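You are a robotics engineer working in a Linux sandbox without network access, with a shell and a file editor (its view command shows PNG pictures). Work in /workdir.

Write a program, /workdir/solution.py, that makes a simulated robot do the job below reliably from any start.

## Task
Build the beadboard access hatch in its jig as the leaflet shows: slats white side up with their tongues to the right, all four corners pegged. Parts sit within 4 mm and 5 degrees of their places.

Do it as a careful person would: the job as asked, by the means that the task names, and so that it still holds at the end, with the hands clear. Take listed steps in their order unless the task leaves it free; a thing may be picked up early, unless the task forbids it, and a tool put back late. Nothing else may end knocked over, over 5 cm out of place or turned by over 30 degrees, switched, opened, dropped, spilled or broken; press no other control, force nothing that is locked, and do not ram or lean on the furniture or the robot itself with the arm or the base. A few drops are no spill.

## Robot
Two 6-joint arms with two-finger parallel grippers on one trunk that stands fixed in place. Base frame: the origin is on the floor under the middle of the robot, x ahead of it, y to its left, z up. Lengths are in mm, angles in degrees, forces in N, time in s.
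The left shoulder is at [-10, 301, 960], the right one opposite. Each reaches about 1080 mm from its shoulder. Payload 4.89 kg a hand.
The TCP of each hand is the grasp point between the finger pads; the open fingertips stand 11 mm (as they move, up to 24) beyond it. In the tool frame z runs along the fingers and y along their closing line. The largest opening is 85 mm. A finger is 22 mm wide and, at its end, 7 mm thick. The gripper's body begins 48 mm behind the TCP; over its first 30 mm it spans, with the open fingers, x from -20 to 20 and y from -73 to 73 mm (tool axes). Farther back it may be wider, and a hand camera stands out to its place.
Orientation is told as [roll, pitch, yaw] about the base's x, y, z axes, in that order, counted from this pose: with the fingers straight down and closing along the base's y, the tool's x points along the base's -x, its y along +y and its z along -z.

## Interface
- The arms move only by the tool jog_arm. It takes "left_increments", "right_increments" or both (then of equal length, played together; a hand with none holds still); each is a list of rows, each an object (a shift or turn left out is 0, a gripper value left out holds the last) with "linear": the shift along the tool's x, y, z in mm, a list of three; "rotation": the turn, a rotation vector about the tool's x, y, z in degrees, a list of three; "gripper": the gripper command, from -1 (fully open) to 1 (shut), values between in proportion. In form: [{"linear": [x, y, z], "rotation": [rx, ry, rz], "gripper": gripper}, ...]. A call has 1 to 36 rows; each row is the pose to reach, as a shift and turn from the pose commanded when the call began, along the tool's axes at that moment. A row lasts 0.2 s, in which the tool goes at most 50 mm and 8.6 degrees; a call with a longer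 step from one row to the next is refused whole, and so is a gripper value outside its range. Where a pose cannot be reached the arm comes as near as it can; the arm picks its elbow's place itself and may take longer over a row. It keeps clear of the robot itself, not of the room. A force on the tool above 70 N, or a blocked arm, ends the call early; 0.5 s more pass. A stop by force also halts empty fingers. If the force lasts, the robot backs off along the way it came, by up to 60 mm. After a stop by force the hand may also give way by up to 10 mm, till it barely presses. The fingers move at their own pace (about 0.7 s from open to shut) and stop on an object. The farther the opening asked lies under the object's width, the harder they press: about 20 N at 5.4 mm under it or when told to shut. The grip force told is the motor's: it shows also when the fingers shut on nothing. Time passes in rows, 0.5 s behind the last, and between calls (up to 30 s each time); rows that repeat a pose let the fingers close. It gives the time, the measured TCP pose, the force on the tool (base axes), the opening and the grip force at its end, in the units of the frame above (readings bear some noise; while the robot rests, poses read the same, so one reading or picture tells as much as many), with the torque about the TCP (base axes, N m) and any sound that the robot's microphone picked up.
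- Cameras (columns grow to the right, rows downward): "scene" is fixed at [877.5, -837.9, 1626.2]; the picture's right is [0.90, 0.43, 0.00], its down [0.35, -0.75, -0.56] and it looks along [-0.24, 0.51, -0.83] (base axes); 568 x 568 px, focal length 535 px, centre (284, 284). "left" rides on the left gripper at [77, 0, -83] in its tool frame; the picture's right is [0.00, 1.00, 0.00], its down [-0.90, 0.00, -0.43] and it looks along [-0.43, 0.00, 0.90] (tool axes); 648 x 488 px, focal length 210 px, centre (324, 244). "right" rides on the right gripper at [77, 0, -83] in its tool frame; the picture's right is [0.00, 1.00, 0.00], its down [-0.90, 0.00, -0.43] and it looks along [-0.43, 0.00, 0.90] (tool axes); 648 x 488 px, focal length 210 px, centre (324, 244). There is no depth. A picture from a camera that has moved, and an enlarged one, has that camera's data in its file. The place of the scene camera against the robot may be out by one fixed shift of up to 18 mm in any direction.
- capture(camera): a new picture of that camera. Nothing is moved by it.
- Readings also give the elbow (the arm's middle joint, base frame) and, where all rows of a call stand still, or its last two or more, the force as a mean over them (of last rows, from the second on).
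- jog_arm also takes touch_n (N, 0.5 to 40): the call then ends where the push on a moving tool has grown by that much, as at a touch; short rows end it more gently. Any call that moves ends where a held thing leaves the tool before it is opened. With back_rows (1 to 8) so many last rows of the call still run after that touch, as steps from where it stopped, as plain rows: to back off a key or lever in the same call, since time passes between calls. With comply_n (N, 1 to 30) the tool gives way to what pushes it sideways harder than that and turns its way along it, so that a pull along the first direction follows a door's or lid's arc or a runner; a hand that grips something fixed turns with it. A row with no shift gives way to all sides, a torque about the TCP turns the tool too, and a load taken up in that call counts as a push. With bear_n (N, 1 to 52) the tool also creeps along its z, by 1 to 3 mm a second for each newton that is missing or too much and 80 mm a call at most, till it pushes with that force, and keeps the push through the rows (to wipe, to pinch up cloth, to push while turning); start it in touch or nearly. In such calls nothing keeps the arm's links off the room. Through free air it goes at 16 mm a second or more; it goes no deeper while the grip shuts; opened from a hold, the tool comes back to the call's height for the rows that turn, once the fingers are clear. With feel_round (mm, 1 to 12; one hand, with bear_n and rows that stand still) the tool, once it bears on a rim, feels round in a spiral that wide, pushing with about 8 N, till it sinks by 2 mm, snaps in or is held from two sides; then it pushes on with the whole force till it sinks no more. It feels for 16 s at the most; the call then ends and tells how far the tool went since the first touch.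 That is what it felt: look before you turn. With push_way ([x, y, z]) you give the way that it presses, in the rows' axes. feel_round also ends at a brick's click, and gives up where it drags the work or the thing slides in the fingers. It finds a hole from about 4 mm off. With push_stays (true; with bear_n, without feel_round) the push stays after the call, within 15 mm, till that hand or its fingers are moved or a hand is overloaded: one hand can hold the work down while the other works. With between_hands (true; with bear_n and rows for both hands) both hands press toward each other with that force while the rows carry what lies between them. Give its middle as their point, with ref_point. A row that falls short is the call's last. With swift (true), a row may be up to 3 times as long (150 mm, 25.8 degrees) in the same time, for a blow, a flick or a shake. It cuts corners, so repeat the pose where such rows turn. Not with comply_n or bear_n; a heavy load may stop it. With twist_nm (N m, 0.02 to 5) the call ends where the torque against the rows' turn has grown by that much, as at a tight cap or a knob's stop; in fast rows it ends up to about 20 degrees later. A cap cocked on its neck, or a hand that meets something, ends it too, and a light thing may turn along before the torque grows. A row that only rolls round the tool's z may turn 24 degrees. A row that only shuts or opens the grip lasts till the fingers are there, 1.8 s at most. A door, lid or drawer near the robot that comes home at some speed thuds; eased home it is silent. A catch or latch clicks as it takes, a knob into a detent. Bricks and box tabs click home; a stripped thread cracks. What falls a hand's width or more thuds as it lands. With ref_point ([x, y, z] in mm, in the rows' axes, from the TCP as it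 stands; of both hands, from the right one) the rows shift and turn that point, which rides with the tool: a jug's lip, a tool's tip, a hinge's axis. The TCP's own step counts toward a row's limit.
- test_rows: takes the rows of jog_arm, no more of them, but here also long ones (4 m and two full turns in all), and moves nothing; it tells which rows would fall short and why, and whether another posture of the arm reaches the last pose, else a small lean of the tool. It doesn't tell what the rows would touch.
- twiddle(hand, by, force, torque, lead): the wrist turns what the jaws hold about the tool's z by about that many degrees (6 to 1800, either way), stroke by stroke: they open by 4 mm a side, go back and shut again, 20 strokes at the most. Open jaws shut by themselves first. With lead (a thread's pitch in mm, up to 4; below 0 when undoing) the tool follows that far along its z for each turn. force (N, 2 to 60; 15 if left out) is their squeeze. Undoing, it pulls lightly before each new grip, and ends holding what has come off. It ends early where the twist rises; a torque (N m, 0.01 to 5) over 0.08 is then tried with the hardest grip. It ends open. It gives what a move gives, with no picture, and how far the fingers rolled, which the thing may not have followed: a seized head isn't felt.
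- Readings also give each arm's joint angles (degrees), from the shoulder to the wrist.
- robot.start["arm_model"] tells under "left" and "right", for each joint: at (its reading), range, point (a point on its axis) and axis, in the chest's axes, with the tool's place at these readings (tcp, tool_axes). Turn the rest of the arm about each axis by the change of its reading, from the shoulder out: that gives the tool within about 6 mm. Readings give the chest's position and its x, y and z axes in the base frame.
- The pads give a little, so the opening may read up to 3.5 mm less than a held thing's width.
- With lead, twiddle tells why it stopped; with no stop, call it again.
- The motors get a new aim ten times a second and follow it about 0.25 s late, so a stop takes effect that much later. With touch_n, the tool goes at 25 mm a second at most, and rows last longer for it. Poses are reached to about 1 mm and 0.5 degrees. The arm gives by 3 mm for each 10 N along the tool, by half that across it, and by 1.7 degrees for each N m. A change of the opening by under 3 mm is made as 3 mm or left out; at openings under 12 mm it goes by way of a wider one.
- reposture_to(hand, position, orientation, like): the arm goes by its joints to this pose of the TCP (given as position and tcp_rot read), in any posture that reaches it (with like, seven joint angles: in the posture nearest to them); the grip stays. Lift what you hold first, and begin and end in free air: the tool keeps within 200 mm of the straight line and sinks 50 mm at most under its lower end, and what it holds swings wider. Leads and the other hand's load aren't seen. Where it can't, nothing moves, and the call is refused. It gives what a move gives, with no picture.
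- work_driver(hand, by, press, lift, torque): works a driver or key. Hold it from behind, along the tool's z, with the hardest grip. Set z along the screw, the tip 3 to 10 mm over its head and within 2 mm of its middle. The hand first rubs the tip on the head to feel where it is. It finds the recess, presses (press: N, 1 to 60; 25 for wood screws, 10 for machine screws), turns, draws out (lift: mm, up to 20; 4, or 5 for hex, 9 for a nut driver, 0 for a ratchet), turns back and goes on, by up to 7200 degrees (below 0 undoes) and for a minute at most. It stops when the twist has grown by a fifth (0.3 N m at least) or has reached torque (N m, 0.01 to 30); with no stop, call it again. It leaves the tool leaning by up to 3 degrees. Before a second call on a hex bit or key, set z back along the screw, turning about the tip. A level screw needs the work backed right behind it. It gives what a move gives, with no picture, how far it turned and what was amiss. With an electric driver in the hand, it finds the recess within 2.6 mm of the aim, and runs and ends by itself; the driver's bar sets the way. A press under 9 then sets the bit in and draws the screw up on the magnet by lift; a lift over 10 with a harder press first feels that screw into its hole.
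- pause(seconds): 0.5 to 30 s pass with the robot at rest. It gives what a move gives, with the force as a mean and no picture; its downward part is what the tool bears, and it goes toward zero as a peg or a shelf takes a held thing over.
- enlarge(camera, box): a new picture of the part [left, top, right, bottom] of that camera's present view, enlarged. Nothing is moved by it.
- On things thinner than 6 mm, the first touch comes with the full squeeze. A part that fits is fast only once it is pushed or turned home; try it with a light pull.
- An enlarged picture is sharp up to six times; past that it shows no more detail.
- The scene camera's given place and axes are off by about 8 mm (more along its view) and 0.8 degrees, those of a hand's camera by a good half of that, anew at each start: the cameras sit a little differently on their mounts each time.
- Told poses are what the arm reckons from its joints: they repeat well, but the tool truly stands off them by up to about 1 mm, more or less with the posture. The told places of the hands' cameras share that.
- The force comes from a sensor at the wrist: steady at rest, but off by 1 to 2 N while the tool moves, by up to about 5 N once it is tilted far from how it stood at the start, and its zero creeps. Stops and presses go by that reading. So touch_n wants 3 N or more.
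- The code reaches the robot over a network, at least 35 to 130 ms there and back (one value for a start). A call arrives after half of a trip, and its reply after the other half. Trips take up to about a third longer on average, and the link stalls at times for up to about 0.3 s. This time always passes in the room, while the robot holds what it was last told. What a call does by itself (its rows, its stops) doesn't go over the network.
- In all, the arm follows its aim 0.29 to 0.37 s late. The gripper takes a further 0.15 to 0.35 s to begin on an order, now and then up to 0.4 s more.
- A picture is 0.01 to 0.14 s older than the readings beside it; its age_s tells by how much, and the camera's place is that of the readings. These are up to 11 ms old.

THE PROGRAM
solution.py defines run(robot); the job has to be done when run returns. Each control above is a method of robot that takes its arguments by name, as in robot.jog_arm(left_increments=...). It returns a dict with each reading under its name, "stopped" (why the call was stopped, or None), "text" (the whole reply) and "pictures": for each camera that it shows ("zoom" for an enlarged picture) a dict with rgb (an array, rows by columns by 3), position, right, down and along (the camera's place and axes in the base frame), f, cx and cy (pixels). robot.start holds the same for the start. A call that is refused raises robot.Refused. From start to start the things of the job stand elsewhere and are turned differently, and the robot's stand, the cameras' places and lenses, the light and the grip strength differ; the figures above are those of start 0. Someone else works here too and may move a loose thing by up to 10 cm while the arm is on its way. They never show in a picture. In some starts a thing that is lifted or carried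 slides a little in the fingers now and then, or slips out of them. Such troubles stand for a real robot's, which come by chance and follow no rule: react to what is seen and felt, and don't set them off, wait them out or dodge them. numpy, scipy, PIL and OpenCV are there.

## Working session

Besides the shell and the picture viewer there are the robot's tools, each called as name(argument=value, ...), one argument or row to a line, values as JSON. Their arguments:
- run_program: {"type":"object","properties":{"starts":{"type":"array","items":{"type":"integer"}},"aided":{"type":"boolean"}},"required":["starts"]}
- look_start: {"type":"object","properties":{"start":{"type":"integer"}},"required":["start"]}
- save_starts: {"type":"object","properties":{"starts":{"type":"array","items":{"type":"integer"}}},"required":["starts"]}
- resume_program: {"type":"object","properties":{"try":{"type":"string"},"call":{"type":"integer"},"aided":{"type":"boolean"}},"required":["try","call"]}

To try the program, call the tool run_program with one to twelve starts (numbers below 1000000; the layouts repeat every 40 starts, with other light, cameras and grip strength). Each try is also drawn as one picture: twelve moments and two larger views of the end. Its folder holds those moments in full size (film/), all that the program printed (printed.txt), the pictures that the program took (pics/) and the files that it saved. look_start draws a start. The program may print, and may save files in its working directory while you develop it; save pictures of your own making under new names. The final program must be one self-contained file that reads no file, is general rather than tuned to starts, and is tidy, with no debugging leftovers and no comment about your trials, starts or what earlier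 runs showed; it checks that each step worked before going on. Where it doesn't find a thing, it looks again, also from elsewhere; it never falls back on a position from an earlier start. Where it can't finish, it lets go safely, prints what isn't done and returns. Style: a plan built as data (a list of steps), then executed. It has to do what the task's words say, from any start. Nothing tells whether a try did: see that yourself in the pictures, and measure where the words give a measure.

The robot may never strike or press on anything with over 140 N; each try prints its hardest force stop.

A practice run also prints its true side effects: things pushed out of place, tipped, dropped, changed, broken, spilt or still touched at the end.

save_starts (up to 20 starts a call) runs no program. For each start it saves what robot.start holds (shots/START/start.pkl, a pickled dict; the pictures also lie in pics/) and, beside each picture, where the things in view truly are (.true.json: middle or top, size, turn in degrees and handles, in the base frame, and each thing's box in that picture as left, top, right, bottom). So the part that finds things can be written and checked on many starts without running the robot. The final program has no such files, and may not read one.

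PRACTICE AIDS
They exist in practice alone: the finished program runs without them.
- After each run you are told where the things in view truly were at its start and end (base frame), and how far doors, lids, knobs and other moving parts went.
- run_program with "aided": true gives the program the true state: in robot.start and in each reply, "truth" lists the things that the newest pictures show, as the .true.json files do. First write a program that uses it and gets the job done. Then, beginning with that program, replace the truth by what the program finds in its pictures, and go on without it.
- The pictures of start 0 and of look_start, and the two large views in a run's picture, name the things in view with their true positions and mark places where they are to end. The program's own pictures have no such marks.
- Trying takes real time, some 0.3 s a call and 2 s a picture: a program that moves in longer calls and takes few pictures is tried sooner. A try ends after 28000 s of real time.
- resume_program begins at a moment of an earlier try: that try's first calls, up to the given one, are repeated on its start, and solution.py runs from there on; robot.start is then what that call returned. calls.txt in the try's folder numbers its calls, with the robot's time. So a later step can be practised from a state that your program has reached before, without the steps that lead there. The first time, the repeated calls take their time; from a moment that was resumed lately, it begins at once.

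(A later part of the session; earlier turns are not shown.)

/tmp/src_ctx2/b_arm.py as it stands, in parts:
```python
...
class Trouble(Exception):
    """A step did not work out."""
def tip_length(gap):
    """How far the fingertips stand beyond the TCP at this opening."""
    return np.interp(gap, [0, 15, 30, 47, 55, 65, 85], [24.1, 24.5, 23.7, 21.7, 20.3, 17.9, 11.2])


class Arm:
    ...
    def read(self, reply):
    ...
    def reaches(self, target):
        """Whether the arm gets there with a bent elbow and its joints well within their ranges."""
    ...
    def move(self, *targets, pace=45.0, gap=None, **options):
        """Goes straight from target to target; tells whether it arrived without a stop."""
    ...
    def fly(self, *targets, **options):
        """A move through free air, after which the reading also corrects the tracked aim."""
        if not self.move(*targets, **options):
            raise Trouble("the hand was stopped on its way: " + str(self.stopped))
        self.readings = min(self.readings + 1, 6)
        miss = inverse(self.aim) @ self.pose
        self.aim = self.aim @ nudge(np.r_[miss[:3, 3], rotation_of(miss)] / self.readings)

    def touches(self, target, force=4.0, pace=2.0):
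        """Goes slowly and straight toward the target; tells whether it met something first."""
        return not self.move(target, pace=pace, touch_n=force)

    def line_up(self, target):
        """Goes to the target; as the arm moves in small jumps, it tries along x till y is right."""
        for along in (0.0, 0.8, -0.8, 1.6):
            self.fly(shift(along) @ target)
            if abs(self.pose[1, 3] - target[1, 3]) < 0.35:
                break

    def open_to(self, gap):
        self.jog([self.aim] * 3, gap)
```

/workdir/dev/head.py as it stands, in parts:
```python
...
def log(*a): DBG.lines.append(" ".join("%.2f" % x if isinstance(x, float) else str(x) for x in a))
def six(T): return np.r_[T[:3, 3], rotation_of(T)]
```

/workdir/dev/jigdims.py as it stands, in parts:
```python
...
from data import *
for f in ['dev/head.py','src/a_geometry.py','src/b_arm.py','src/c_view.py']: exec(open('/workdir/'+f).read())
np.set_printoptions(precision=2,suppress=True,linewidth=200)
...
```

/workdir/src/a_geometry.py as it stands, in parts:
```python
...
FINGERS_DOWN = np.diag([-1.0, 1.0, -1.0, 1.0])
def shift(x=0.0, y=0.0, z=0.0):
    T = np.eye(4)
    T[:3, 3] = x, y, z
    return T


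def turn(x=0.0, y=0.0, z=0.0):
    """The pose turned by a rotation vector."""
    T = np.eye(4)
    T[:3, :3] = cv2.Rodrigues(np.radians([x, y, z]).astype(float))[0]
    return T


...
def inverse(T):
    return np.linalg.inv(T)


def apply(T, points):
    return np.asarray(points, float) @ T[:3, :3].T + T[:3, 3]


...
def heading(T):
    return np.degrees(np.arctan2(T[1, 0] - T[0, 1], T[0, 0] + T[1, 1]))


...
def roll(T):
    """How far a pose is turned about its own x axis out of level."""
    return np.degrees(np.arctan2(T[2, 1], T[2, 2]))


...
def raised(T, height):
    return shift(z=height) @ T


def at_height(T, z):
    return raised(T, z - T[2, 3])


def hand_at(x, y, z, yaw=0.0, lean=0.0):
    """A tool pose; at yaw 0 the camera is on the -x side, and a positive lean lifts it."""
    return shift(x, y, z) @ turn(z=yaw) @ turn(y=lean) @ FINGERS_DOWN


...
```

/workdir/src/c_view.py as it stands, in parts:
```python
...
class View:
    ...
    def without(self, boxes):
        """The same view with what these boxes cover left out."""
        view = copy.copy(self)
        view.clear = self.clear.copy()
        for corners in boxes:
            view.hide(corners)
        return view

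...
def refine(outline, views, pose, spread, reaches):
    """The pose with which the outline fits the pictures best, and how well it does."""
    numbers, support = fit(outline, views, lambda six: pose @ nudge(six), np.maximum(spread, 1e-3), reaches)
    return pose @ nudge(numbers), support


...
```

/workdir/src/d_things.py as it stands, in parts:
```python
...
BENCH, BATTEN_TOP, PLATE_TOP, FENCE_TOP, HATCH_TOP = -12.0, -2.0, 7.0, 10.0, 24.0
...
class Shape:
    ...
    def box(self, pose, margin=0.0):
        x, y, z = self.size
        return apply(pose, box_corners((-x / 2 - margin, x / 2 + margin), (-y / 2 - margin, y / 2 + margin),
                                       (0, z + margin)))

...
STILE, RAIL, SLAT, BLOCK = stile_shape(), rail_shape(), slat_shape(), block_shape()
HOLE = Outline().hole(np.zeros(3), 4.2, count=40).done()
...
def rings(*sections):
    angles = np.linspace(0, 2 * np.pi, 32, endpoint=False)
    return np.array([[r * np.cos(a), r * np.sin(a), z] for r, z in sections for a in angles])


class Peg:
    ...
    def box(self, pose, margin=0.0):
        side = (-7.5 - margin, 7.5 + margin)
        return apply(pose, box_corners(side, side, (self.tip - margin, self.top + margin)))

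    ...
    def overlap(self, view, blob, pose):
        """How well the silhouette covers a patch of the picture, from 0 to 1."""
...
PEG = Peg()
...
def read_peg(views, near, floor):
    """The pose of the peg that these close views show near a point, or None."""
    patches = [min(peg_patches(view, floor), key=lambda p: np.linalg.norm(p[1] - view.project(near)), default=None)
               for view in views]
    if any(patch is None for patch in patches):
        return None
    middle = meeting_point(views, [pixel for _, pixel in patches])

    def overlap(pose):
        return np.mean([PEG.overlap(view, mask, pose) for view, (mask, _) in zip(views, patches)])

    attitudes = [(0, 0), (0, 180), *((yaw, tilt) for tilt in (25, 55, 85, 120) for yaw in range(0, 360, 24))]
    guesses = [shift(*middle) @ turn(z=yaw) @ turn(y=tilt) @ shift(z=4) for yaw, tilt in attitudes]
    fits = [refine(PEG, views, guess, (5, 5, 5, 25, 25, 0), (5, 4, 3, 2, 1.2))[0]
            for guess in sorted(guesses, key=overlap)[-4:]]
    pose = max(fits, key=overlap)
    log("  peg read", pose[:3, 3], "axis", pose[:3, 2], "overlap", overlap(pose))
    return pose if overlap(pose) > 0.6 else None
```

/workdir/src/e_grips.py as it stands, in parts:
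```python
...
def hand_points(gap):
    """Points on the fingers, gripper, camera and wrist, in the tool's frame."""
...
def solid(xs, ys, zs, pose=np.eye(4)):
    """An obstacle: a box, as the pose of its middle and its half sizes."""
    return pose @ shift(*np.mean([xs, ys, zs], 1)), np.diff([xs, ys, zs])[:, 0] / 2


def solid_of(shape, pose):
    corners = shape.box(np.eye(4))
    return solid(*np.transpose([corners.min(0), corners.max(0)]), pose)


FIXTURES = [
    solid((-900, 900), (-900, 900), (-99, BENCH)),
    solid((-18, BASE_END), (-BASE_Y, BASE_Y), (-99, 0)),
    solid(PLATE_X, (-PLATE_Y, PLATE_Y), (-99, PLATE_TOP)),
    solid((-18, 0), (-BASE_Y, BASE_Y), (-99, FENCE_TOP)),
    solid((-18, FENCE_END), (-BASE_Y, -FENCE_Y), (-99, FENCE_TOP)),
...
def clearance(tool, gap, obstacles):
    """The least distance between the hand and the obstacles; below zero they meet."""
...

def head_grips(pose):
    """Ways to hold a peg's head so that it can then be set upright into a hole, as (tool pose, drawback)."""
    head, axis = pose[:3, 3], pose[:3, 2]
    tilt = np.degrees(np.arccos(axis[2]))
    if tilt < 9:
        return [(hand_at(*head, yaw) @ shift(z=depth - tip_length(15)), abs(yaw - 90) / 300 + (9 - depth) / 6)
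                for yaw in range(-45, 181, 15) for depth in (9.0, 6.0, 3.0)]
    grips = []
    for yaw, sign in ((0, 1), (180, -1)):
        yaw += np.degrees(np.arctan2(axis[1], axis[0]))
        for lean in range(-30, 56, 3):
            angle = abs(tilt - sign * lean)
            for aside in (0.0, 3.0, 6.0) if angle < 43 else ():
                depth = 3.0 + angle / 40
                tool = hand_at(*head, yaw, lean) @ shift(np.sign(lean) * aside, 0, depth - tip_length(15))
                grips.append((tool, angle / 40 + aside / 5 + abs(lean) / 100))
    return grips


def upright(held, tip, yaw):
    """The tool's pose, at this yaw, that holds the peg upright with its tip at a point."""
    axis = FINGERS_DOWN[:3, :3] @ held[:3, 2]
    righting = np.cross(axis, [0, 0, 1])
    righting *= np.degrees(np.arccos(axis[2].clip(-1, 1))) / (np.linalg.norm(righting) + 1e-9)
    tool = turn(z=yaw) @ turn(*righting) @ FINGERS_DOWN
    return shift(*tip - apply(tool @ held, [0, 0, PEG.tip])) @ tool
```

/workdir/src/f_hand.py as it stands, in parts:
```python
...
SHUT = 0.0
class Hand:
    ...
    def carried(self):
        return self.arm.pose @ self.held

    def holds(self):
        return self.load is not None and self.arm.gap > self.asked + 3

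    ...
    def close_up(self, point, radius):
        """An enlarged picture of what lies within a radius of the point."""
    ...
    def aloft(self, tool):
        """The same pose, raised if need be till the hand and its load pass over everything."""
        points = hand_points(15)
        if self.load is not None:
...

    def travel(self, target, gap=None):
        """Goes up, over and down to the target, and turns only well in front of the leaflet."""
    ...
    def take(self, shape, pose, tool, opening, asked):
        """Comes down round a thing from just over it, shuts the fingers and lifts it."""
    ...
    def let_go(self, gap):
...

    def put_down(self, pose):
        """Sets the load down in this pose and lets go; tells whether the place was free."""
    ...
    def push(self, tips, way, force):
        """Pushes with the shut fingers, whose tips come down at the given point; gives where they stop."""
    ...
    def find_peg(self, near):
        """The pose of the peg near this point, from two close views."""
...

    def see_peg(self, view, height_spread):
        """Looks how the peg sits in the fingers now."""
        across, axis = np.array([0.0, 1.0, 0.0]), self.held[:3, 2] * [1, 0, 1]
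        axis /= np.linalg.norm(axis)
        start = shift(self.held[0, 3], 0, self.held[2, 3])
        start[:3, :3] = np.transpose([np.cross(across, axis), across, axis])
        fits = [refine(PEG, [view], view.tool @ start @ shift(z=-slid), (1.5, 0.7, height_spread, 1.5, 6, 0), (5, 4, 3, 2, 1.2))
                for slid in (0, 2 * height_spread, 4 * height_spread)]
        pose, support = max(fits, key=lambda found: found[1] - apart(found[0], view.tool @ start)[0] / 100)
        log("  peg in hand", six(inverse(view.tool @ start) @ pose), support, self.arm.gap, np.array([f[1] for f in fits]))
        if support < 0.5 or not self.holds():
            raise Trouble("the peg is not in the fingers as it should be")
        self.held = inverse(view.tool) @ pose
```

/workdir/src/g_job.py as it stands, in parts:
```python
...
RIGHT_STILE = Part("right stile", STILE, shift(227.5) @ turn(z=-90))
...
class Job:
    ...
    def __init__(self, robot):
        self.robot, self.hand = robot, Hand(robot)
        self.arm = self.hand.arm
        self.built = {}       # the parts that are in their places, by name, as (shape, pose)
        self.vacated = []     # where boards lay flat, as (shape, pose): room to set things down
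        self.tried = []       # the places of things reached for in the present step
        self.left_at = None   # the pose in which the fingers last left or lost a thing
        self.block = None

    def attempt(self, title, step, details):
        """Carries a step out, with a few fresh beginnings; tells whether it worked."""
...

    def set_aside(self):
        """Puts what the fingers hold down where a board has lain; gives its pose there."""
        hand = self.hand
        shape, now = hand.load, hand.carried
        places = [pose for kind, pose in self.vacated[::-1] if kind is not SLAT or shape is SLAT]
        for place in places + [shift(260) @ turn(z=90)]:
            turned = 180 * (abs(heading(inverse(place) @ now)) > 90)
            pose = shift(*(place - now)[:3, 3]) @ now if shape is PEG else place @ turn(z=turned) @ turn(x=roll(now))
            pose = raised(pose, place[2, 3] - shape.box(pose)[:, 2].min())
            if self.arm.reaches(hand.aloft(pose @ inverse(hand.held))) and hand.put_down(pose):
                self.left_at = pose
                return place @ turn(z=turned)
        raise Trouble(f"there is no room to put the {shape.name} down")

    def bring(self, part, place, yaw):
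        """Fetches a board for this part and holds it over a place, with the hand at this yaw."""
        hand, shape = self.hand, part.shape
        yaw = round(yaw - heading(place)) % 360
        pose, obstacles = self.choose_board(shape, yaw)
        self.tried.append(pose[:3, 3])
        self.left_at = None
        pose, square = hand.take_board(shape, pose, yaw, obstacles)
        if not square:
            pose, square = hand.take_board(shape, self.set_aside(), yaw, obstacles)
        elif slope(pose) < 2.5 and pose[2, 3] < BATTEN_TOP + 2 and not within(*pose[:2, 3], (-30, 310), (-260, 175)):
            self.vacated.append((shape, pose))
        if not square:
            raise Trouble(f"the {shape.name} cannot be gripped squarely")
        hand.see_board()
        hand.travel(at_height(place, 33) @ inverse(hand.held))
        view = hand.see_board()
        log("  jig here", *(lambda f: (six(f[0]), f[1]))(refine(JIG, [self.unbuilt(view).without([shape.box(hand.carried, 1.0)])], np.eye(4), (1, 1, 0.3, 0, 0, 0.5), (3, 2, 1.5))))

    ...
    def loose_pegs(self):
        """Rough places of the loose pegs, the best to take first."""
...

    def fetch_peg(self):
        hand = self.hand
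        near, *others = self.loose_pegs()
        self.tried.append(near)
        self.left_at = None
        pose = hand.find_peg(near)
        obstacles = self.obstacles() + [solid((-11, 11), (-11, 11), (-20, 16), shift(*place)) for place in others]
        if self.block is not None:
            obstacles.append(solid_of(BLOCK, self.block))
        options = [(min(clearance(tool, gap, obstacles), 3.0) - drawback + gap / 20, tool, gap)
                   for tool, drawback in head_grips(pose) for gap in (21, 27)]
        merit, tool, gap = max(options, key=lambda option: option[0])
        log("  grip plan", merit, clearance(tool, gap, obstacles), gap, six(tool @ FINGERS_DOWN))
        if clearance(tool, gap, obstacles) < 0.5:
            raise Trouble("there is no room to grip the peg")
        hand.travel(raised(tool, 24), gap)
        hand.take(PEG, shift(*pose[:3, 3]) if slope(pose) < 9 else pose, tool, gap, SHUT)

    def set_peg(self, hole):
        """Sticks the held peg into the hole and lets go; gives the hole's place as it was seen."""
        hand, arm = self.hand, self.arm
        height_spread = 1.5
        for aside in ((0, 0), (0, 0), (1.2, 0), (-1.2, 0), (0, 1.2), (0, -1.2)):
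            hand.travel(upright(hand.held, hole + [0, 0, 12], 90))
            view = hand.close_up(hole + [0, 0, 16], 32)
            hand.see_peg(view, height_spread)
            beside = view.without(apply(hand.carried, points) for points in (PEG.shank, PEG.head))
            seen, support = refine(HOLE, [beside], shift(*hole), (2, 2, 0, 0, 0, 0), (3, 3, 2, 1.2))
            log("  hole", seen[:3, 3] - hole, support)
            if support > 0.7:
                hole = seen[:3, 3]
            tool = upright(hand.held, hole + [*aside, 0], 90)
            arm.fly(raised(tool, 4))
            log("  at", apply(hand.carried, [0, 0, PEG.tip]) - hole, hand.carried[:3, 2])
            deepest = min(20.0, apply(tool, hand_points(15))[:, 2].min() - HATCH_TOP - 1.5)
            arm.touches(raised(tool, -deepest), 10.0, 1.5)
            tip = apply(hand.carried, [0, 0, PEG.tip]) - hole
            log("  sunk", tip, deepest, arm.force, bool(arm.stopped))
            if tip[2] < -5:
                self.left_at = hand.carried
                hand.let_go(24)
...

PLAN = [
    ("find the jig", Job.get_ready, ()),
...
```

View /tmp/m.png

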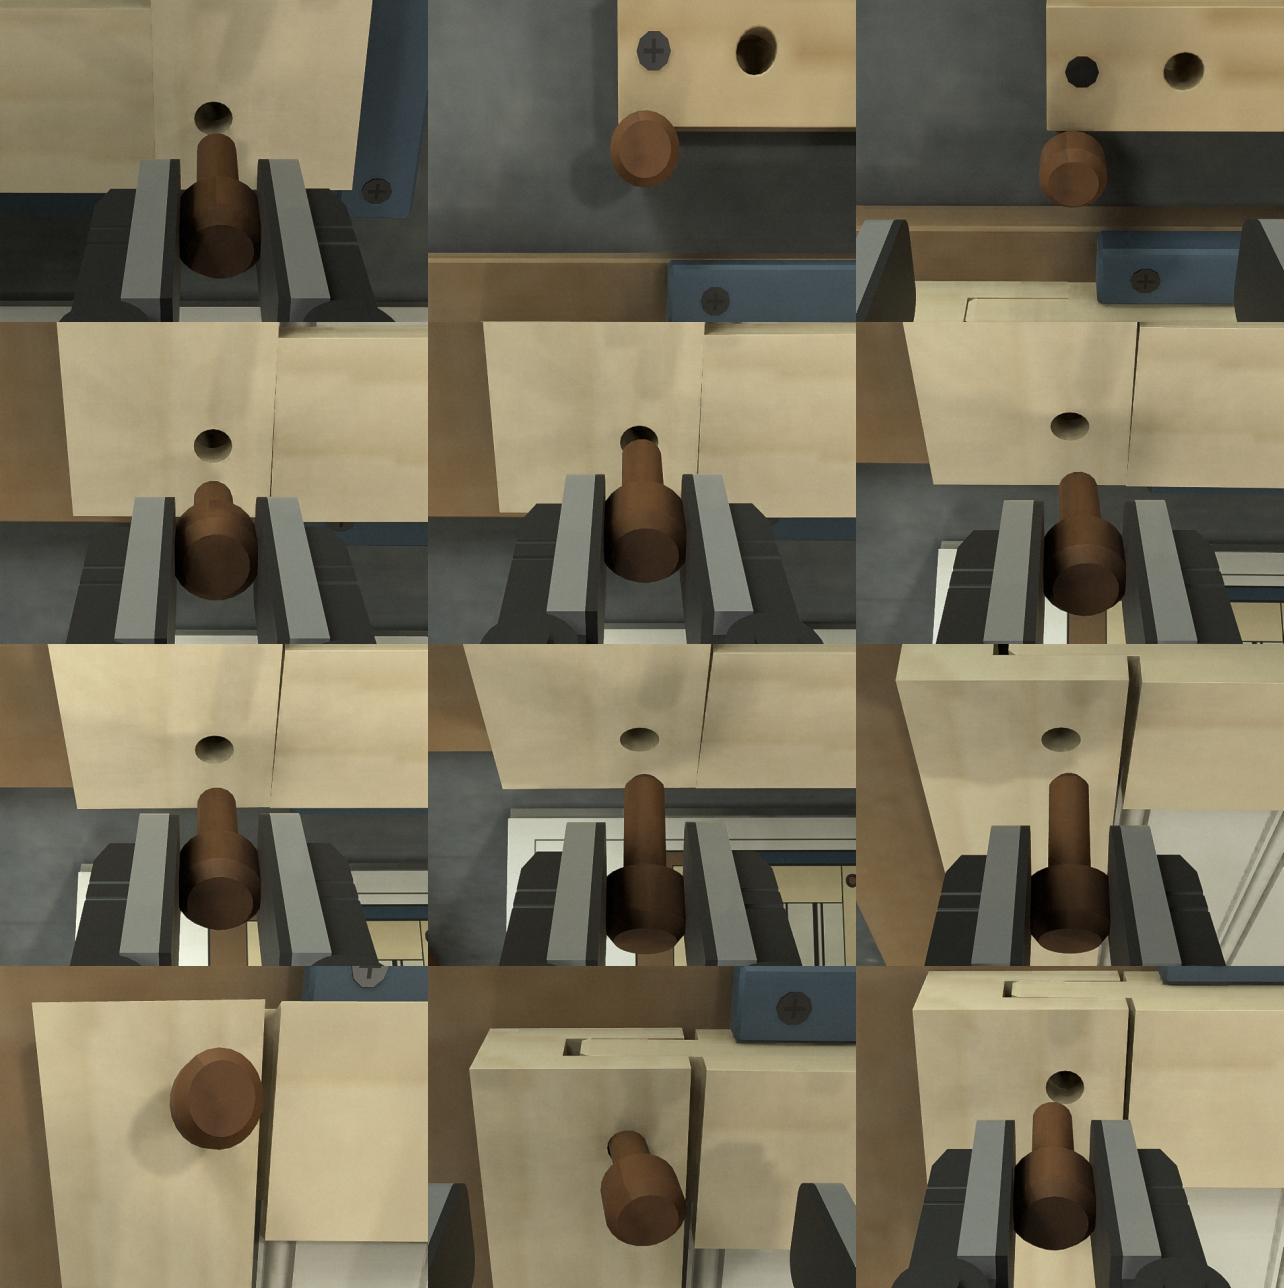

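```bash
cd /workdir && python3 - <<'EOF'
def sub(path, a, b, count=1):
    s=open(path).read(); assert a in s, (path,a); open(path,'w').write(s.replace(a,b,count))
def between(path, a, b, new):
    s=open(path).read(); i=s.index(a); j=s.index(b,i) if b else len(s); open(path,'w').write(s[:i]+new+s[j:])
between('src/e_grips.py','def head_grips(pose):','def upright(','''def head_grips(pose):
    """Ways to hold a peg so that it can then be set upright into a hole, as (tool pose, width held, drawback)."""
    head, axis = pose[:3, 3], pose[:3, 2]
    tilt = np.degrees(np.arccos(axis[2]))
    if tilt == 0:
        return [(hand_at(*head, yaw) @ shift(z=depth - tip_length(15)), 15, abs(yaw - 90) / 300 + (9 - depth) / 6)
                for yaw in range(-45, 181, 15) for depth in (9.0, 6.0, 3.0)]
    grips = []
    for (yaw, sign), lean in itertools.product(((0, 1), (180, -1)), range(-30, 56, 3)):
        yaw += np.degrees(np.arctan2(axis[1], axis[0]))
        angle = abs(tilt - sign * lean)
        for aside in (0.0, 3.0, 6.0) if angle < 43 else ():
            tool = hand_at(*head, yaw, lean) @ shift(np.sign(lean) * aside, 0, 3 + angle / 40 - tip_length(15))
            grips.append((tool, 15, angle / 40 + aside / 5 + abs(lean) / 100))
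    return grips


def rough_grips(pose):
    """Ways to hold a peg just to lay it down elsewhere, as (tool pose, width held, drawback)."""
    points = apply(pose, np.vstack([PEG.head, rings(*((4, z) for z in np.linspace(PEG.tip, -4, 12)))]))
    grips = []
    for yaw, aside, depth in itertools.product(range(-45, 135, 9), (0, -4, 4, -7, 7), (3.0, 5.5)):
        tool = hand_at(*pose[:3, 3], yaw) @ shift(aside, 0, depth - tip_length(15))
        x, y, z = apply(inverse(tool), points).T
        ys = y[(np.abs(x) < 11.5) & (z < tip_length(15) + 1)]
        skew = abs(tool[:3, 1] @ pose[:3, 2])
        drawback = 3 * skew * np.sqrt(1 - min(skew, 1) ** 2) + skew + abs(aside) / 7 + (5.5 - depth) / 5
        grips.append((tool @ shift(y=(ys.min() + ys.max()) / 2), np.ptp(ys), drawback))
    return grips


def roomiest(grips, obstacles):
    """Of these grips, the best that leaves the hand room: its tool pose, opening and clearance."""
    options = [(tool, width + room, clearance(tool, width + room, obstacles), drawback - room / 15)
               for tool, width, drawback in grips for room in (4, 7, 12)]
    return max(options, key=lambda o: min(o[2], 3.0) + 3 * min(o[2] - 1, 0) - o[3], default=(None, 0, -np.inf))[:3]


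''')
sub('src/d_things.py','''    pose = max(fits, key=overlap)
''','''    pose = max(fits, key=lambda pose: overlap(pose) - 0.05 * (pose[2, 2] < -0.5))
''')
sub('src/d_things.py','''    return pose if overlap(pose) > 0.6 else None''','''    if overlap(pose) < 0.6:
        return None
    return shift(*pose[:3, 3]) if pose[2, 2] > np.cos(np.radians(18)) else pose''')
between('src/f_hand.py','    def see_peg(',None,'''    def see_peg(self, view, felt):
        """Looks how the peg sits in the fingers now. One view leaves open how far it is from the camera:
        unless its height was just felt, it is taken to have slid along its axis rather than across."""
        across, axis = np.array([0.0, 1.0, 0.0]), self.held[:3, 2] * [1, 0, 1]
        axis /= np.linalg.norm(axis)
        start = shift(self.held[0, 3], 0, self.held[2, 3])
        start[:3, :3] = np.transpose([np.cross(across, axis), across, axis])
        spread = (2.5, 0.7, 0.3, 1.5, 8, 0) if felt else (0.6, 0.7, 4, 1.5, 8, 0)
        fits = [refine(PEG, [view], view.tool @ start @ shift(z=-slid) @ turn(y=pitch), spread, (5, 4, 3, 2, 1.2))
                for slid in ((0,) if felt else (0, 5)) for pitch in (0, -14, 14)]
        pose, support = max(fits, key=lambda found: round(found[1], 1))
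        log("  peg in hand", six(inverse(view.tool @ start) @ pose), support, self.arm.gap, np.array([f[1] for f in fits]))
        if not self.holds():
            raise Trouble("the peg is no longer in the fingers")
        self.held = inverse(view.tool) @ pose if support > 0.5 else start
''')
between('src/g_job.py','    def set_aside(self):','    def bring(','''    def set_aside(self):
        """Puts what the fingers hold down where a board has lain; gives its pose there."""
        hand = self.hand
        shape, now = hand.load, hand.carried
        if shape is PEG:  # as nearly lying as may be, with its head toward the robot
            tools = [hand_at(0, 0, 0, yaw, lean) for lean in range(0, 46, 15) for yaw in (90, -90, 0, 180)]
            attitude = min((tool @ hand.held for tool in tools), key=lambda T: round(T[1, 2] - T[2, 2] / 8, 1))
        places = [pose for kind, pose in self.vacated[::-1] if kind is not SLAT or shape is SLAT]
        for place in places + [shift(260) @ turn(z=90)] * (RIGHT_STILE.name not in self.built):
            place = place @ turn(z=180 * (abs(heading(inverse(place) @ now)) > 90))
            pose = shift(*(place - attitude)[:3, 3]) @ attitude if shape is PEG else place @ turn(x=roll(now))
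            pose = raised(pose, place[2, 3] - shape.box(pose)[:, 2].min())
            if self.arm.reaches(hand.aloft(pose @ inverse(hand.held))) and hand.put_down(pose):
                self.left_at = pose
                return pose if shape is PEG else place
        raise Trouble(f"there is no room to put the {shape.name} down")

''')
between('src/g_job.py','    def fetch_peg(self):','PLAN = [','''    def fetch_peg(self):
        """Takes a loose peg by its head; one that lies awkwardly is first moved to the open bench."""
        hand = self.hand
        near, *others = self.loose_pegs()
        self.tried.append(near)
        self.left_at = None
        obstacles = self.obstacles() + [solid((-10, 10), (-10, 10), (-20, 16), shift(*place)) for place in others]
        if self.block is not None:
            obstacles.append(solid_of(BLOCK, self.block))
        for _ in range(2):
            pose = hand.find_peg(near)
            tool, opening, room = roomiest(head_grips(pose), obstacles)
            log("  grip plan", room, opening, tool is not None and six(tool @ FINGERS_DOWN))
            direct = room > 0.8 and self.arm.reaches(tool)
            if not direct:
                tool, opening, room = roomiest(rough_grips(pose), obstacles)
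                log("  rough plan", room, opening, six(tool @ FINGERS_DOWN))
            hand.travel(raised(tool, 26), opening)
            hand.take(PEG, pose, tool, opening, SHUT)
            if direct:
                return
            near = self.set_aside()[:3, 3]
        raise Trouble("the peg cannot be gripped by its head")

    def set_peg(self, hole):
        """Sticks the held peg into the hole and lets go."""
        hand, arm = self.hand, self.arm

        def ease(yaw):
            tool = upright(hand.held, hole - [0, 0, 8], yaw)
            return arm.reaches(tool), min(clearance(tool, 24, self.obstacles()), 4.0)

        yaw = max((90, 45, 135, 0, 180, -45, -90), key=ease)
        felt = False
        for aside in ((0, 0), (0, 0), (1.3, 0), (-1.3, 0), (0, 1.3), (0, -1.3)):
            hand.travel(upright(hand.held, hole + [0, 0, 13], yaw))
            view = hand.close_up(hole + [0, 0, 17], 32)
            hand.see_peg(view, felt)
            beside = view.without(apply(hand.carried, points) for points in (PEG.shank, PEG.head))
            seen, support = refine(HOLE, [beside], shift(*hole), (2, 2, 0, 0, 0, 0), (3, 3, 2, 1.2))
            log("  hole", seen[:3, 3] - hole, support, yaw)
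            if support > 0.7:
                hole = seen[:3, 3]
            tool = upright(hand.held, hole + [*aside, 0], yaw)
            arm.line_up(tool, (0, 1), (0, 0, 1), (3.0, 4.0, 5.0, 2.5))
            log("  at", apply(hand.carried, [0, 0, PEG.tip]) - hole, hand.carried[:3, 2])
            deepest = min(19.0, apply(tool, hand_points(15))[:, 2].min() - HATCH_TOP - 1.5)
            arm.touches(at_height(arm.aim, tool[2, 3] - deepest), 8.0, 1.5)
            tip = apply(hand.carried, [0, 0, PEG.tip]) - hole
            log("  sunk", tip, deepest, arm.force, bool(arm.stopped))
            if tip[2] < -4.5 and hand.holds():
                self.left_at = hand.carried
                return hand.let_go(24)
            hand.held, felt = hand.held @ shift(z=-tip[2]), True
        raise Trouble("the peg does not go into its hole")

    def close_joint(self, hole):
        """Brings the holes of stile and tenon into line: pushes the joint shut and its two ends flush."""
        side = np.sign(hole[1])
        self.hand.push((264, 68 * side, FENCE_TOP + 1.5), (-24, 0, 0), 20.0)
        self.hand.push((hole[0], 126 * side, FENCE_TOP + 1.5), (0, -14 * side, 0), 8.0)

    def peg_corner(self, stile, end):
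        hand, arm = self.hand, self.arm
        name = f"peg {end} of the {stile.name}"
        hole = apply(self.built[stile.name][1], (91.5 * end, -9.5, HATCH_TOP))
        if name not in self.stuck:
            self.fetch_peg()
            self.set_peg(hole)
            self.stuck.add(name)
        seated = shift(*hole) @ shift(z=4)
        top = hand_at(*apply(seated, (0, 0, PEG.top + tip_length(SHUT))), 90)
        for force in (10.0, 20.0, 30.0, 40.0, 10.0):
            hand.travel(raised(top, 26), SHUT)
            arm.touches(raised(top, -8 - force / 2), force, 1.5)
            proud = arm.pose[2, 3] - top[2, 3]
            log("  pressed", force, proud, arm.force, bool(arm.stopped))
            arm.move(raised(top, 26))
            if proud < -5:
                self.stuck.remove(name)
                raise Trouble("the peg has left its hole")
            if proud < 1:
                self.built[name] = PEG, seated
                return
            if force in (10.0, 30.0):
                self.close_joint(hole)
        raise Trouble("the peg does not go home")


''')
sub('src/g_job.py','''        self.block = None

''','''        self.stuck = set()    # the corners whose holes have a peg in them
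        self.block = None

''')
between('src/b_arm.py','    def line_up(','    def open_to','''    def line_up(self, target, exact=(1,), free=(1, 0, 0), offsets=(0.0, 0.8, -0.8, 1.6)):
        """Goes to the target. As the arm moves in small jumps, it tries places along the `free` way
        till the `exact` coordinates are right."""
        for offset in offsets:
            self.fly(shift(*np.multiply(free, offset)) @ target)
            if np.linalg.norm((self.pose - target)[exact, 3]) < 0.4 * len(exact) ** 0.7:
                break

''')
EOF
dev/build.sh; cd dev; python3 - <<'EOF'
from env import *
import time
for axis in [(0,0),(30,81),(0,180),(100,48)]:
    pose=shift(100,-200,-4)@turn(z=axis[0])@turn(y=axis[1])
    t=time.time(); a=roomiest(head_grips(pose),FIXTURES); b=roomiest(rough_grips(pose),FIXTURES)
    print(axis,a[1:],a[0] is not None and six(a[0]@FINGERS_DOWN),b[1:],six(b[0]@FINGERS_DOWN),time.time()-t)
print((np.eye(4)-shift(1,2,3))[(0,1),3],(np.eye(4)-shift(1,2,3))[(1,),3])
EOF
```

```text
(0, 0) (27, np.float64(2.6400000000000006)) [ 100.  -200.    14.5    0.     0.    90. ] (np.float64(26.999999999999986), np.float64(3.1400000000000006)) [ 100. -200.   15.    0.    0.  -45.] 0.29125428199768066
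(30, 81) (27, np.float64(2.170986787417604)) [ 111.54 -193.34   13.09  -14.13   52.72   27.73] (np.float64(27.39297593151906), np.float64(3.160958716347679)) [ 100. -200.   15.    0.    0.   27.] 0.257763147354126
(0, 180) (0, -inf) False (np.float64(27.0), np.float64(3.1400000000000006)) [ 100. -200.   15.    0.    0.  -45.] 0.22671198844909668
(100, 48) (27, np.float64(2.9852802686726747)) [  99.44 -196.84   16.27   -7.85    6.59   99.77] (np.float64(27.101472751633843), np.float64(3.1454118800871385)) [ 100. -200.   15.    0.    0.   99.] 0.3285036087036133
[-1. -2.] [-2.]
```

run_program(
  starts=[46,57,67,72,42,55],
)

```text
start 46: the program ran to its end; ended at 442 s after 216 calls; force stops 0; side effects: none; picture: runs/013_start46/film.png
truly, at the start (base frame, mm): grooved stile middle [433.0, -10.0, 752.0], turned 39.0 degrees; tenoned rail middle [571.0, 76.0, 752.0], turned -45.0 degrees; grooved stile middle [540.0, 0.0, 752.0], turned 41.0 degrees; tenoned rail middle [664.0, 113.0, 752.0], turned -62.0 degrees; beadboard slat middle [912.0, -466.0, 755.0], turned 45.0 degrees; button peg middle [688.0, -224.0, 757.0], turned -56.0 degrees; beadboard slat middle [960.0, -418.0, 755.0], turned 47.0 degrees; button peg middle [681.0, -307.0, 747.0], turned 111.0 degrees; beadboard slat middle [1021.0, -357.0, 755.0], turned 45.0 degrees; button peg middle [833.0, -392.0, 757.0], turned -177.0 degrees; beadboard slat middle [1076.0, -303.0, 755.0], turned 45.0 degrees; button peg middle [801.0, -323.0, 753.0], turned -77.0 degrees; leaflet middle [921.0, 147.0, 873.0], turned -48.0 degrees
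truly, at the end (base frame, mm): grooved stile middle [719.0, -55.0, 764.0], turned -45.0 degrees; tenoned rail middle [730.0, -189.0, 764.0], turned -45.0 degrees; grooved stile middle [540.0, 0.0, 752.0], turned 41.0 degrees; tenoned rail middle [854.0, -65.0, 764.0], turned 135.0 degrees; beadboard slat middle [747.0, -81.0, 764.0], turned -45.0 degrees; button peg middle [688.0, -224.0, 757.0], turned -56.0 degrees; beadboard slat middle [777.0, -111.0, 764.0], turned -45.0 degrees; button peg middle [681.0, -307.0, 747.0], turned 111.0 degrees; beadboard slat middle [807.0, -141.0, 764.0], turned -45.0 degrees; button peg middle [833.0, -392.0, 757.0], turned -177.0 degrees; beadboard slat middle [1076.0, -303.0, 755.0], turned 45.0 degrees; button peg middle [801.0, -323.0, 753.0], turned -77.0 degrees; leaflet middle [921.0, 147.0, 873.0], turned -48.0 degrees
Trouble with 'slide in slat 4': the slat is out of reach
Trouble with 'slide in slat 4': the slat is out of reach
Trouble with 'slide in slat 4': the slat is out of reach
Trouble with 'slide in slat 4': the slat is not where it was seen
Trouble with 'slide in slat 4': the slat is out of reach
Not done: slide in slat 4; seat slat 4; slide in right stile; seat right stile; peg the far left corner; peg the far right corner; peg the near left corner; peg the near right corner

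start 57: the program ran to its end; ended at 472 s after 236 calls; force stops 0; side effects: none; picture: runs/013_start57/film.png
truly, at the start (base frame, mm): grooved stile middle [462.0, 38.0, 752.0], turned 49.0 degrees; tenoned rail middle [557.0, 150.0, 752.0], turned -46.0 degrees; grooved stile middle [499.0, 117.0, 752.0], turned 44.0 degrees; tenoned rail middle [648.0, 226.0, 752.0], turned -32.0 degrees; beadboard slat middle [912.0, -396.0, 755.0], turned 45.0 degrees; button peg middle [631.0, -141.0, 762.0], turned -45.0 degrees; beadboard slat middle [967.0, -341.0, 755.0], turned 45.0 degrees; button peg middle [661.0, -123.0, 746.0], turned 13.0 degrees; beadboard slat middle [1021.0, -287.0, 755.0], turned 45.0 degrees; button peg middle [747.0, -223.0, 757.0], turned -89.0 degrees; beadboard slat middle [1076.0, -232.0, 755.0], turned 45.0 degrees; button peg middle [849.0, -248.0, 757.0], turned -93.0 degrees; leaflet middle [956.0, 190.0, 873.0], turned -40.0 degrees
truly, at the end (base frame, mm): grooved stile middle [719.0, 16.0, 764.0], turned -45.0 degrees; tenoned rail middle [730.0, -119.0, 764.0], turned -45.0 degrees; grooved stile middle [499.0, 117.0, 752.0], turned 44.0 degrees; tenoned rail middle [854.0, 6.0, 764.0], turned 135.0 degrees; beadboard slat middle [747.0, -10.0, 764.0], turned -45.0 degrees; button peg middle [631.0, -141.0, 762.0], turned -45.0 degrees; beadboard slat middle [777.0, -40.0, 764.0], turned -45.0 degrees; button peg middle [661.0, -123.0, 746.0], turned 13.0 degrees; button peg middle [747.0, -223.0, 757.0], turned -89.0 degrees; button peg middle [849.0, -248.0, 757.0], turned -93.0 degrees; leaflet middle [956.0, 190.0, 873.0], turned -40.0 degrees
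Trouble with 'slide in near rail': the hand was stopped on its way: stopped in row 4 (right hand): the held thing left the tool; the commanded pose is now the measured one
Trouble with 'slide in slat 4': the slat is not where it was seen
Trouble with 'slide in slat 4': the slat is not where it was seen
Trouble with 'slide in slat 4': the slat is not where it was seen
Trouble with 'slide in slat 4': the slat is not where it was seen
Trouble with 'slide in slat 4': the slat is not where it was seen
Not done: slide in slat 4; seat slat 4; slide in right stile; seat right stile; peg the far left corner; peg the far right corner; peg the near left corner; peg the near right corner

start 67: the program ran to its end; ended at 610 s after 337 calls; force stops 0; side effects: none; picture: runs/013_start67/film.png
truly, at the start (base frame, mm): grooved stile middle [448.0, 65.0, 752.0], turned 41.0 degrees; tenoned rail middle [557.0, 158.0, 752.0], turned 143.0 degrees; grooved stile middle [516.0, 92.0, 752.0], turned 45.0 degrees; tenoned rail middle [679.0, 239.0, 752.0], turned 125.0 degrees; beadboard slat middle [912.0, -396.0, 755.0], turned 45.0 degrees; button peg middle [592.0, -77.0, 757.0], turned -84.0 degrees; beadboard slat middle [967.0, -341.0, 755.0], turned 45.0 degrees; button peg middle [726.0, -189.0, 746.0], turned -179.0 degrees; beadboard slat middle [1021.0, -287.0, 755.0], turned 45.0 degrees; button peg middle [726.0, -254.0, 757.0], turned -29.0 degrees; beadboard slat middle [1076.0, -232.0, 755.0], turned 45.0 degrees; button peg middle [849.0, -248.0, 757.0], turned 154.0 degrees; leaflet middle [940.0, 221.0, 873.0], turned -48.0 degrees
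truly, at the end (base frame, mm): grooved stile middle [720.0, 15.0, 764.0], turned -45.0 degrees; tenoned rail middle [731.0, -119.0, 764.0], turned -45.0 degrees; grooved stile middle [567.0, 85.0, 752.0], turned 32.0 degrees; tenoned rail middle [854.0, 5.0, 764.0], turned 135.0 degrees; beadboard slat middle [747.0, -12.0, 764.0], turned -45.0 degrees; button peg middle [592.0, -77.0, 757.0], turned -84.0 degrees; beadboard slat middle [777.0, -42.0, 764.0], turned -45.0 degrees; button peg middle [726.0, -189.0, 746.0], turned -179.0 degrees; beadboard slat middle [807.0, -72.0, 764.0], turned -45.0 degrees; button peg middle [726.0, -254.0, 757.0], turned -29.0 degrees; beadboard slat middle [1076.0, -232.0, 755.0], turned 45.0 degrees; button peg middle [849.0, -248.0, 757.0], turned 154.0 degrees; leaflet middle [940.0, 221.0, 873.0], turned -48.0 degrees
Trouble with 'slide in slat 4': the slat does not go down into the jig
Trouble with 'slide in slat 4': the slat is not where it was seen
Trouble with 'slide in slat 4': the slat is not in the fingers as it should be
Trouble with 'slide in slat 4': the hand was stopped on its way: stopped in row 6 (right hand): the held thing left the tool; the commanded pose is now the measured one
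Trouble with 'slide in slat 4': the slat is out of reach
Not done: slide in slat 4; seat slat 4; slide in right stile; seat right stile; peg the far left corner; peg the far right corner; peg the near left corner; peg the near right corner

start 72: the program ran to its end; ended at 625 s after 332 calls; force stops 0; side effects: none; picture: runs/013_start72/film.png
truly, at the start (base frame, mm): grooved stile middle [370.0, -27.0, 752.0], turned 37.0 degrees; tenoned rail middle [538.0, 60.0, 752.0], turned 125.0 degrees; grooved stile middle [486.0, -34.0, 752.0], turned 44.0 degrees; tenoned rail middle [563.0, 160.0, 752.0], turned 136.0 degrees; beadboard slat middle [877.0, -502.0, 755.0], turned 45.0 degrees; button peg middle [595.0, -247.0, 762.0], turned -45.0 degrees; beadboard slat middle [931.0, -447.0, 755.0], turned 45.0 degrees; button peg middle [615.0, -218.0, 757.0], turned 109.0 degrees; beadboard slat middle [986.0, -393.0, 755.0], turned 45.0 degrees; button peg middle [710.0, -334.0, 756.0], turned 172.0 degrees; beadboard slat middle [1040.0, -338.0, 755.0], turned 45.0 degrees; button peg middle [537.0, -232.0, 757.0], turned 41.0 degrees; leaflet middle [856.0, 116.0, 873.0], turned -51.0 degrees
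truly, at the end (base frame, mm): grooved stile middle [684.0, -90.0, 764.0], turned -45.0 degrees; tenoned rail middle [694.0, -224.0, 764.0], turned -45.0 degrees; grooved stile middle [828.0, -235.0, 764.0], turned 135.0 degrees; tenoned rail middle [818.0, -101.0, 764.0], turned 135.0 degrees; beadboard slat middle [711.0, -116.0, 764.0], turned -45.0 degrees; button peg middle [886.0, -164.0, 770.0], turned -47.0 degrees; beadboard slat middle [741.0, -147.0, 764.0], turned -45.0 degrees; button peg middle [626.0, -162.0, 770.0], turned 103.0 degrees; beadboard slat middle [771.0, -177.0, 764.0], turned -45.0 degrees; button peg middle [755.0, -32.0, 770.0], turned 33.0 degrees; beadboard slat middle [800.0, -207.0, 764.0], turned -45.0 degrees; button peg middle [757.0, -293.0, 770.0], turned 33.0 degrees; leaflet middle [856.0, 116.0, 873.0], turned -51.0 degrees

start 42: the program ran to its end; ended at 420 s after 212 calls; force stops 0; side effects: none; picture: runs/013_start42/film.png
truly, at the start (base frame, mm): grooved stile middle [407.0, -55.0, 752.0], turned 42.0 degrees; tenoned rail middle [565.0, 37.0, 752.0], turned -44.0 degrees; grooved stile middle [481.0, -14.0, 752.0], turned 45.0 degrees; tenoned rail middle [590.0, 136.0, 752.0], turned 143.0 degrees; beadboard slat middle [783.0, -458.0, 751.0], turned 38.0 degrees; button peg middle [595.0, -247.0, 762.0], turned -45.0 degrees; beadboard slat middle [931.0, -447.0, 755.0], turned 45.0 degrees; button peg middle [634.0, -255.0, 757.0], turned 71.0 degrees; beadboard slat middle [986.0, -393.0, 755.0], turned 45.0 degrees; button peg middle [537.0, -253.0, 757.0], turned 14.0 degrees; beadboard slat middle [1077.0, -303.0, 751.0], turned 44.0 degrees; button peg middle [583.0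, -297.0, 757.0], turned -33.0 degrees; leaflet middle [865.0, 75.0, 873.0], turned -45.0 degrees
truly, at the end (base frame, mm): grooved stile middle [684.0, -90.0, 764.0], turned -45.0 degrees; tenoned rail middle [694.0, -225.0, 764.0], turned -45.0 degrees; grooved stile middle [481.0, -14.0, 752.0], turned 45.0 degrees; tenoned rail middle [819.0, -100.0, 764.0], turned 135.0 degrees; beadboard slat middle [711.0, -116.0, 764.0], turned -45.0 degrees; button peg middle [595.0, -247.0, 762.0], turned -45.0 degrees; beadboard slat middle [741.0, -147.0, 764.0], turned -45.0 degrees; button peg middle [634.0, -255.0, 757.0], turned 71.0 degrees; beadboard slat middle [771.0, -177.0, 764.0], turned -45.0 degrees; button peg middle [537.0, -253.0, 757.0], turned 14.0 degrees; beadboard slat middle [1077.0, -303.0, 751.0], turned 44.0 degrees; button peg middle [583.0, -297.0, 757.0], turned -33.0 degrees; finished sample shelf middle [1209.0, -261.0, 792.0], turned 135.0 degrees; drilled oak shelf middle [1375.0, -95.0, 751.0], turned 135.0 degrees; leaflet middle [865.0, 75.0, 873.0], turned -45.0 degrees
Trouble with 'slide in slat 4': the slat is out of reach
Trouble with 'slide in slat 4': the slat is out of reach
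Trouble with 'slide in slat 4': the slat is out of reach
Trouble with 'slide in slat 4': the slat is not where it was seen
Trouble with 'slide in slat 4': the slat is not where it was seen
Not done: slide in slat 4; seat slat 4; slide in right stile; seat right stile; peg the far left corner; peg the far right corner; peg the near left corner; peg the near right corner

start 55: the program ran to its end; ended at 428 s after 211 calls; force stops 0; side effects: none; picture: runs/013_start55/film.png
truly, at the start (base frame, mm): grooved stile middle [502.0, -85.0, 752.0], turned 57.0 degrees; tenoned rail middle [571.0, 76.0, 752.0], turned -45.0 degrees; grooved stile middle [522.0, 28.0, 752.0], turned 50.0 degrees; tenoned rail middle [636.0, 140.0, 752.0], turned -34.0 degrees; beadboard slat middle [912.0, -466.0, 755.0], turned 45.0 degrees; button peg middle [694.0, -227.0, 757.0], turned 66.0 degrees; beadboard slat middle [967.0, -412.0, 755.0], turned 45.0 degrees; button peg middle [612.0, -228.0, 757.0], turned 23.0 degrees; beadboard slat middle [1020.0, -358.0, 755.0], turned 47.0 degrees; button peg middle [682.0, -263.0, 762.0], turned -45.0 degrees; beadboard slat middle [1061.0, -236.0, 754.0], turned 42.0 degrees; button peg middle [706.0, -317.0, 757.0], turned -11.0 degrees; leaflet middle [941.0, 99.0, 873.0], turned -51.0 degrees
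truly, at the end (base frame, mm): grooved stile middle [719.0, -54.0, 764.0], turned -45.0 degrees; tenoned rail middle [730.0, -189.0, 764.0], turned -45.0 degrees; grooved stile middle [522.0, 28.0, 752.0], turned 50.0 degrees; tenoned rail middle [854.0, -65.0, 764.0], turned 135.0 degrees; beadboard slat middle [746.0, -81.0, 764.0], turned -45.0 degrees; button peg middle [694.0, -227.0, 757.0], turned 66.0 degrees; beadboard slat middle [776.0, -111.0, 764.0], turned -45.0 degrees; button peg middle [612.0, -228.0, 757.0], turned 23.0 degrees; beadboard slat middle [806.0, -141.0, 764.0], turned -45.0 degrees; button peg middle [682.0, -263.0, 762.0], turned -45.0 degrees; beadboard slat middle [1061.0, -236.0, 754.0], turned 42.0 degrees; button peg middle [706.0, -317.0, 757.0], turned -11.0 degrees; leaflet middle [941.0, 99.0, 873.0], turned -51.0 degrees
Trouble with 'slide in slat 4': the slat is not where it was seen
Trouble with 'slide in slat 4': the slat is not where it was seen
Trouble with 'slide in slat 4': the slat is not where it was seen
Trouble with 'slide in slat 4': the slat is not where it was seen
Trouble with 'slide in slat 4': the slat is out of reach
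Not done: slide in slat 4; seat slat 4; slide in right stile; seat right stile; peg the far left corner; peg the far right corner; peg the near left corner; peg the near right corner
```

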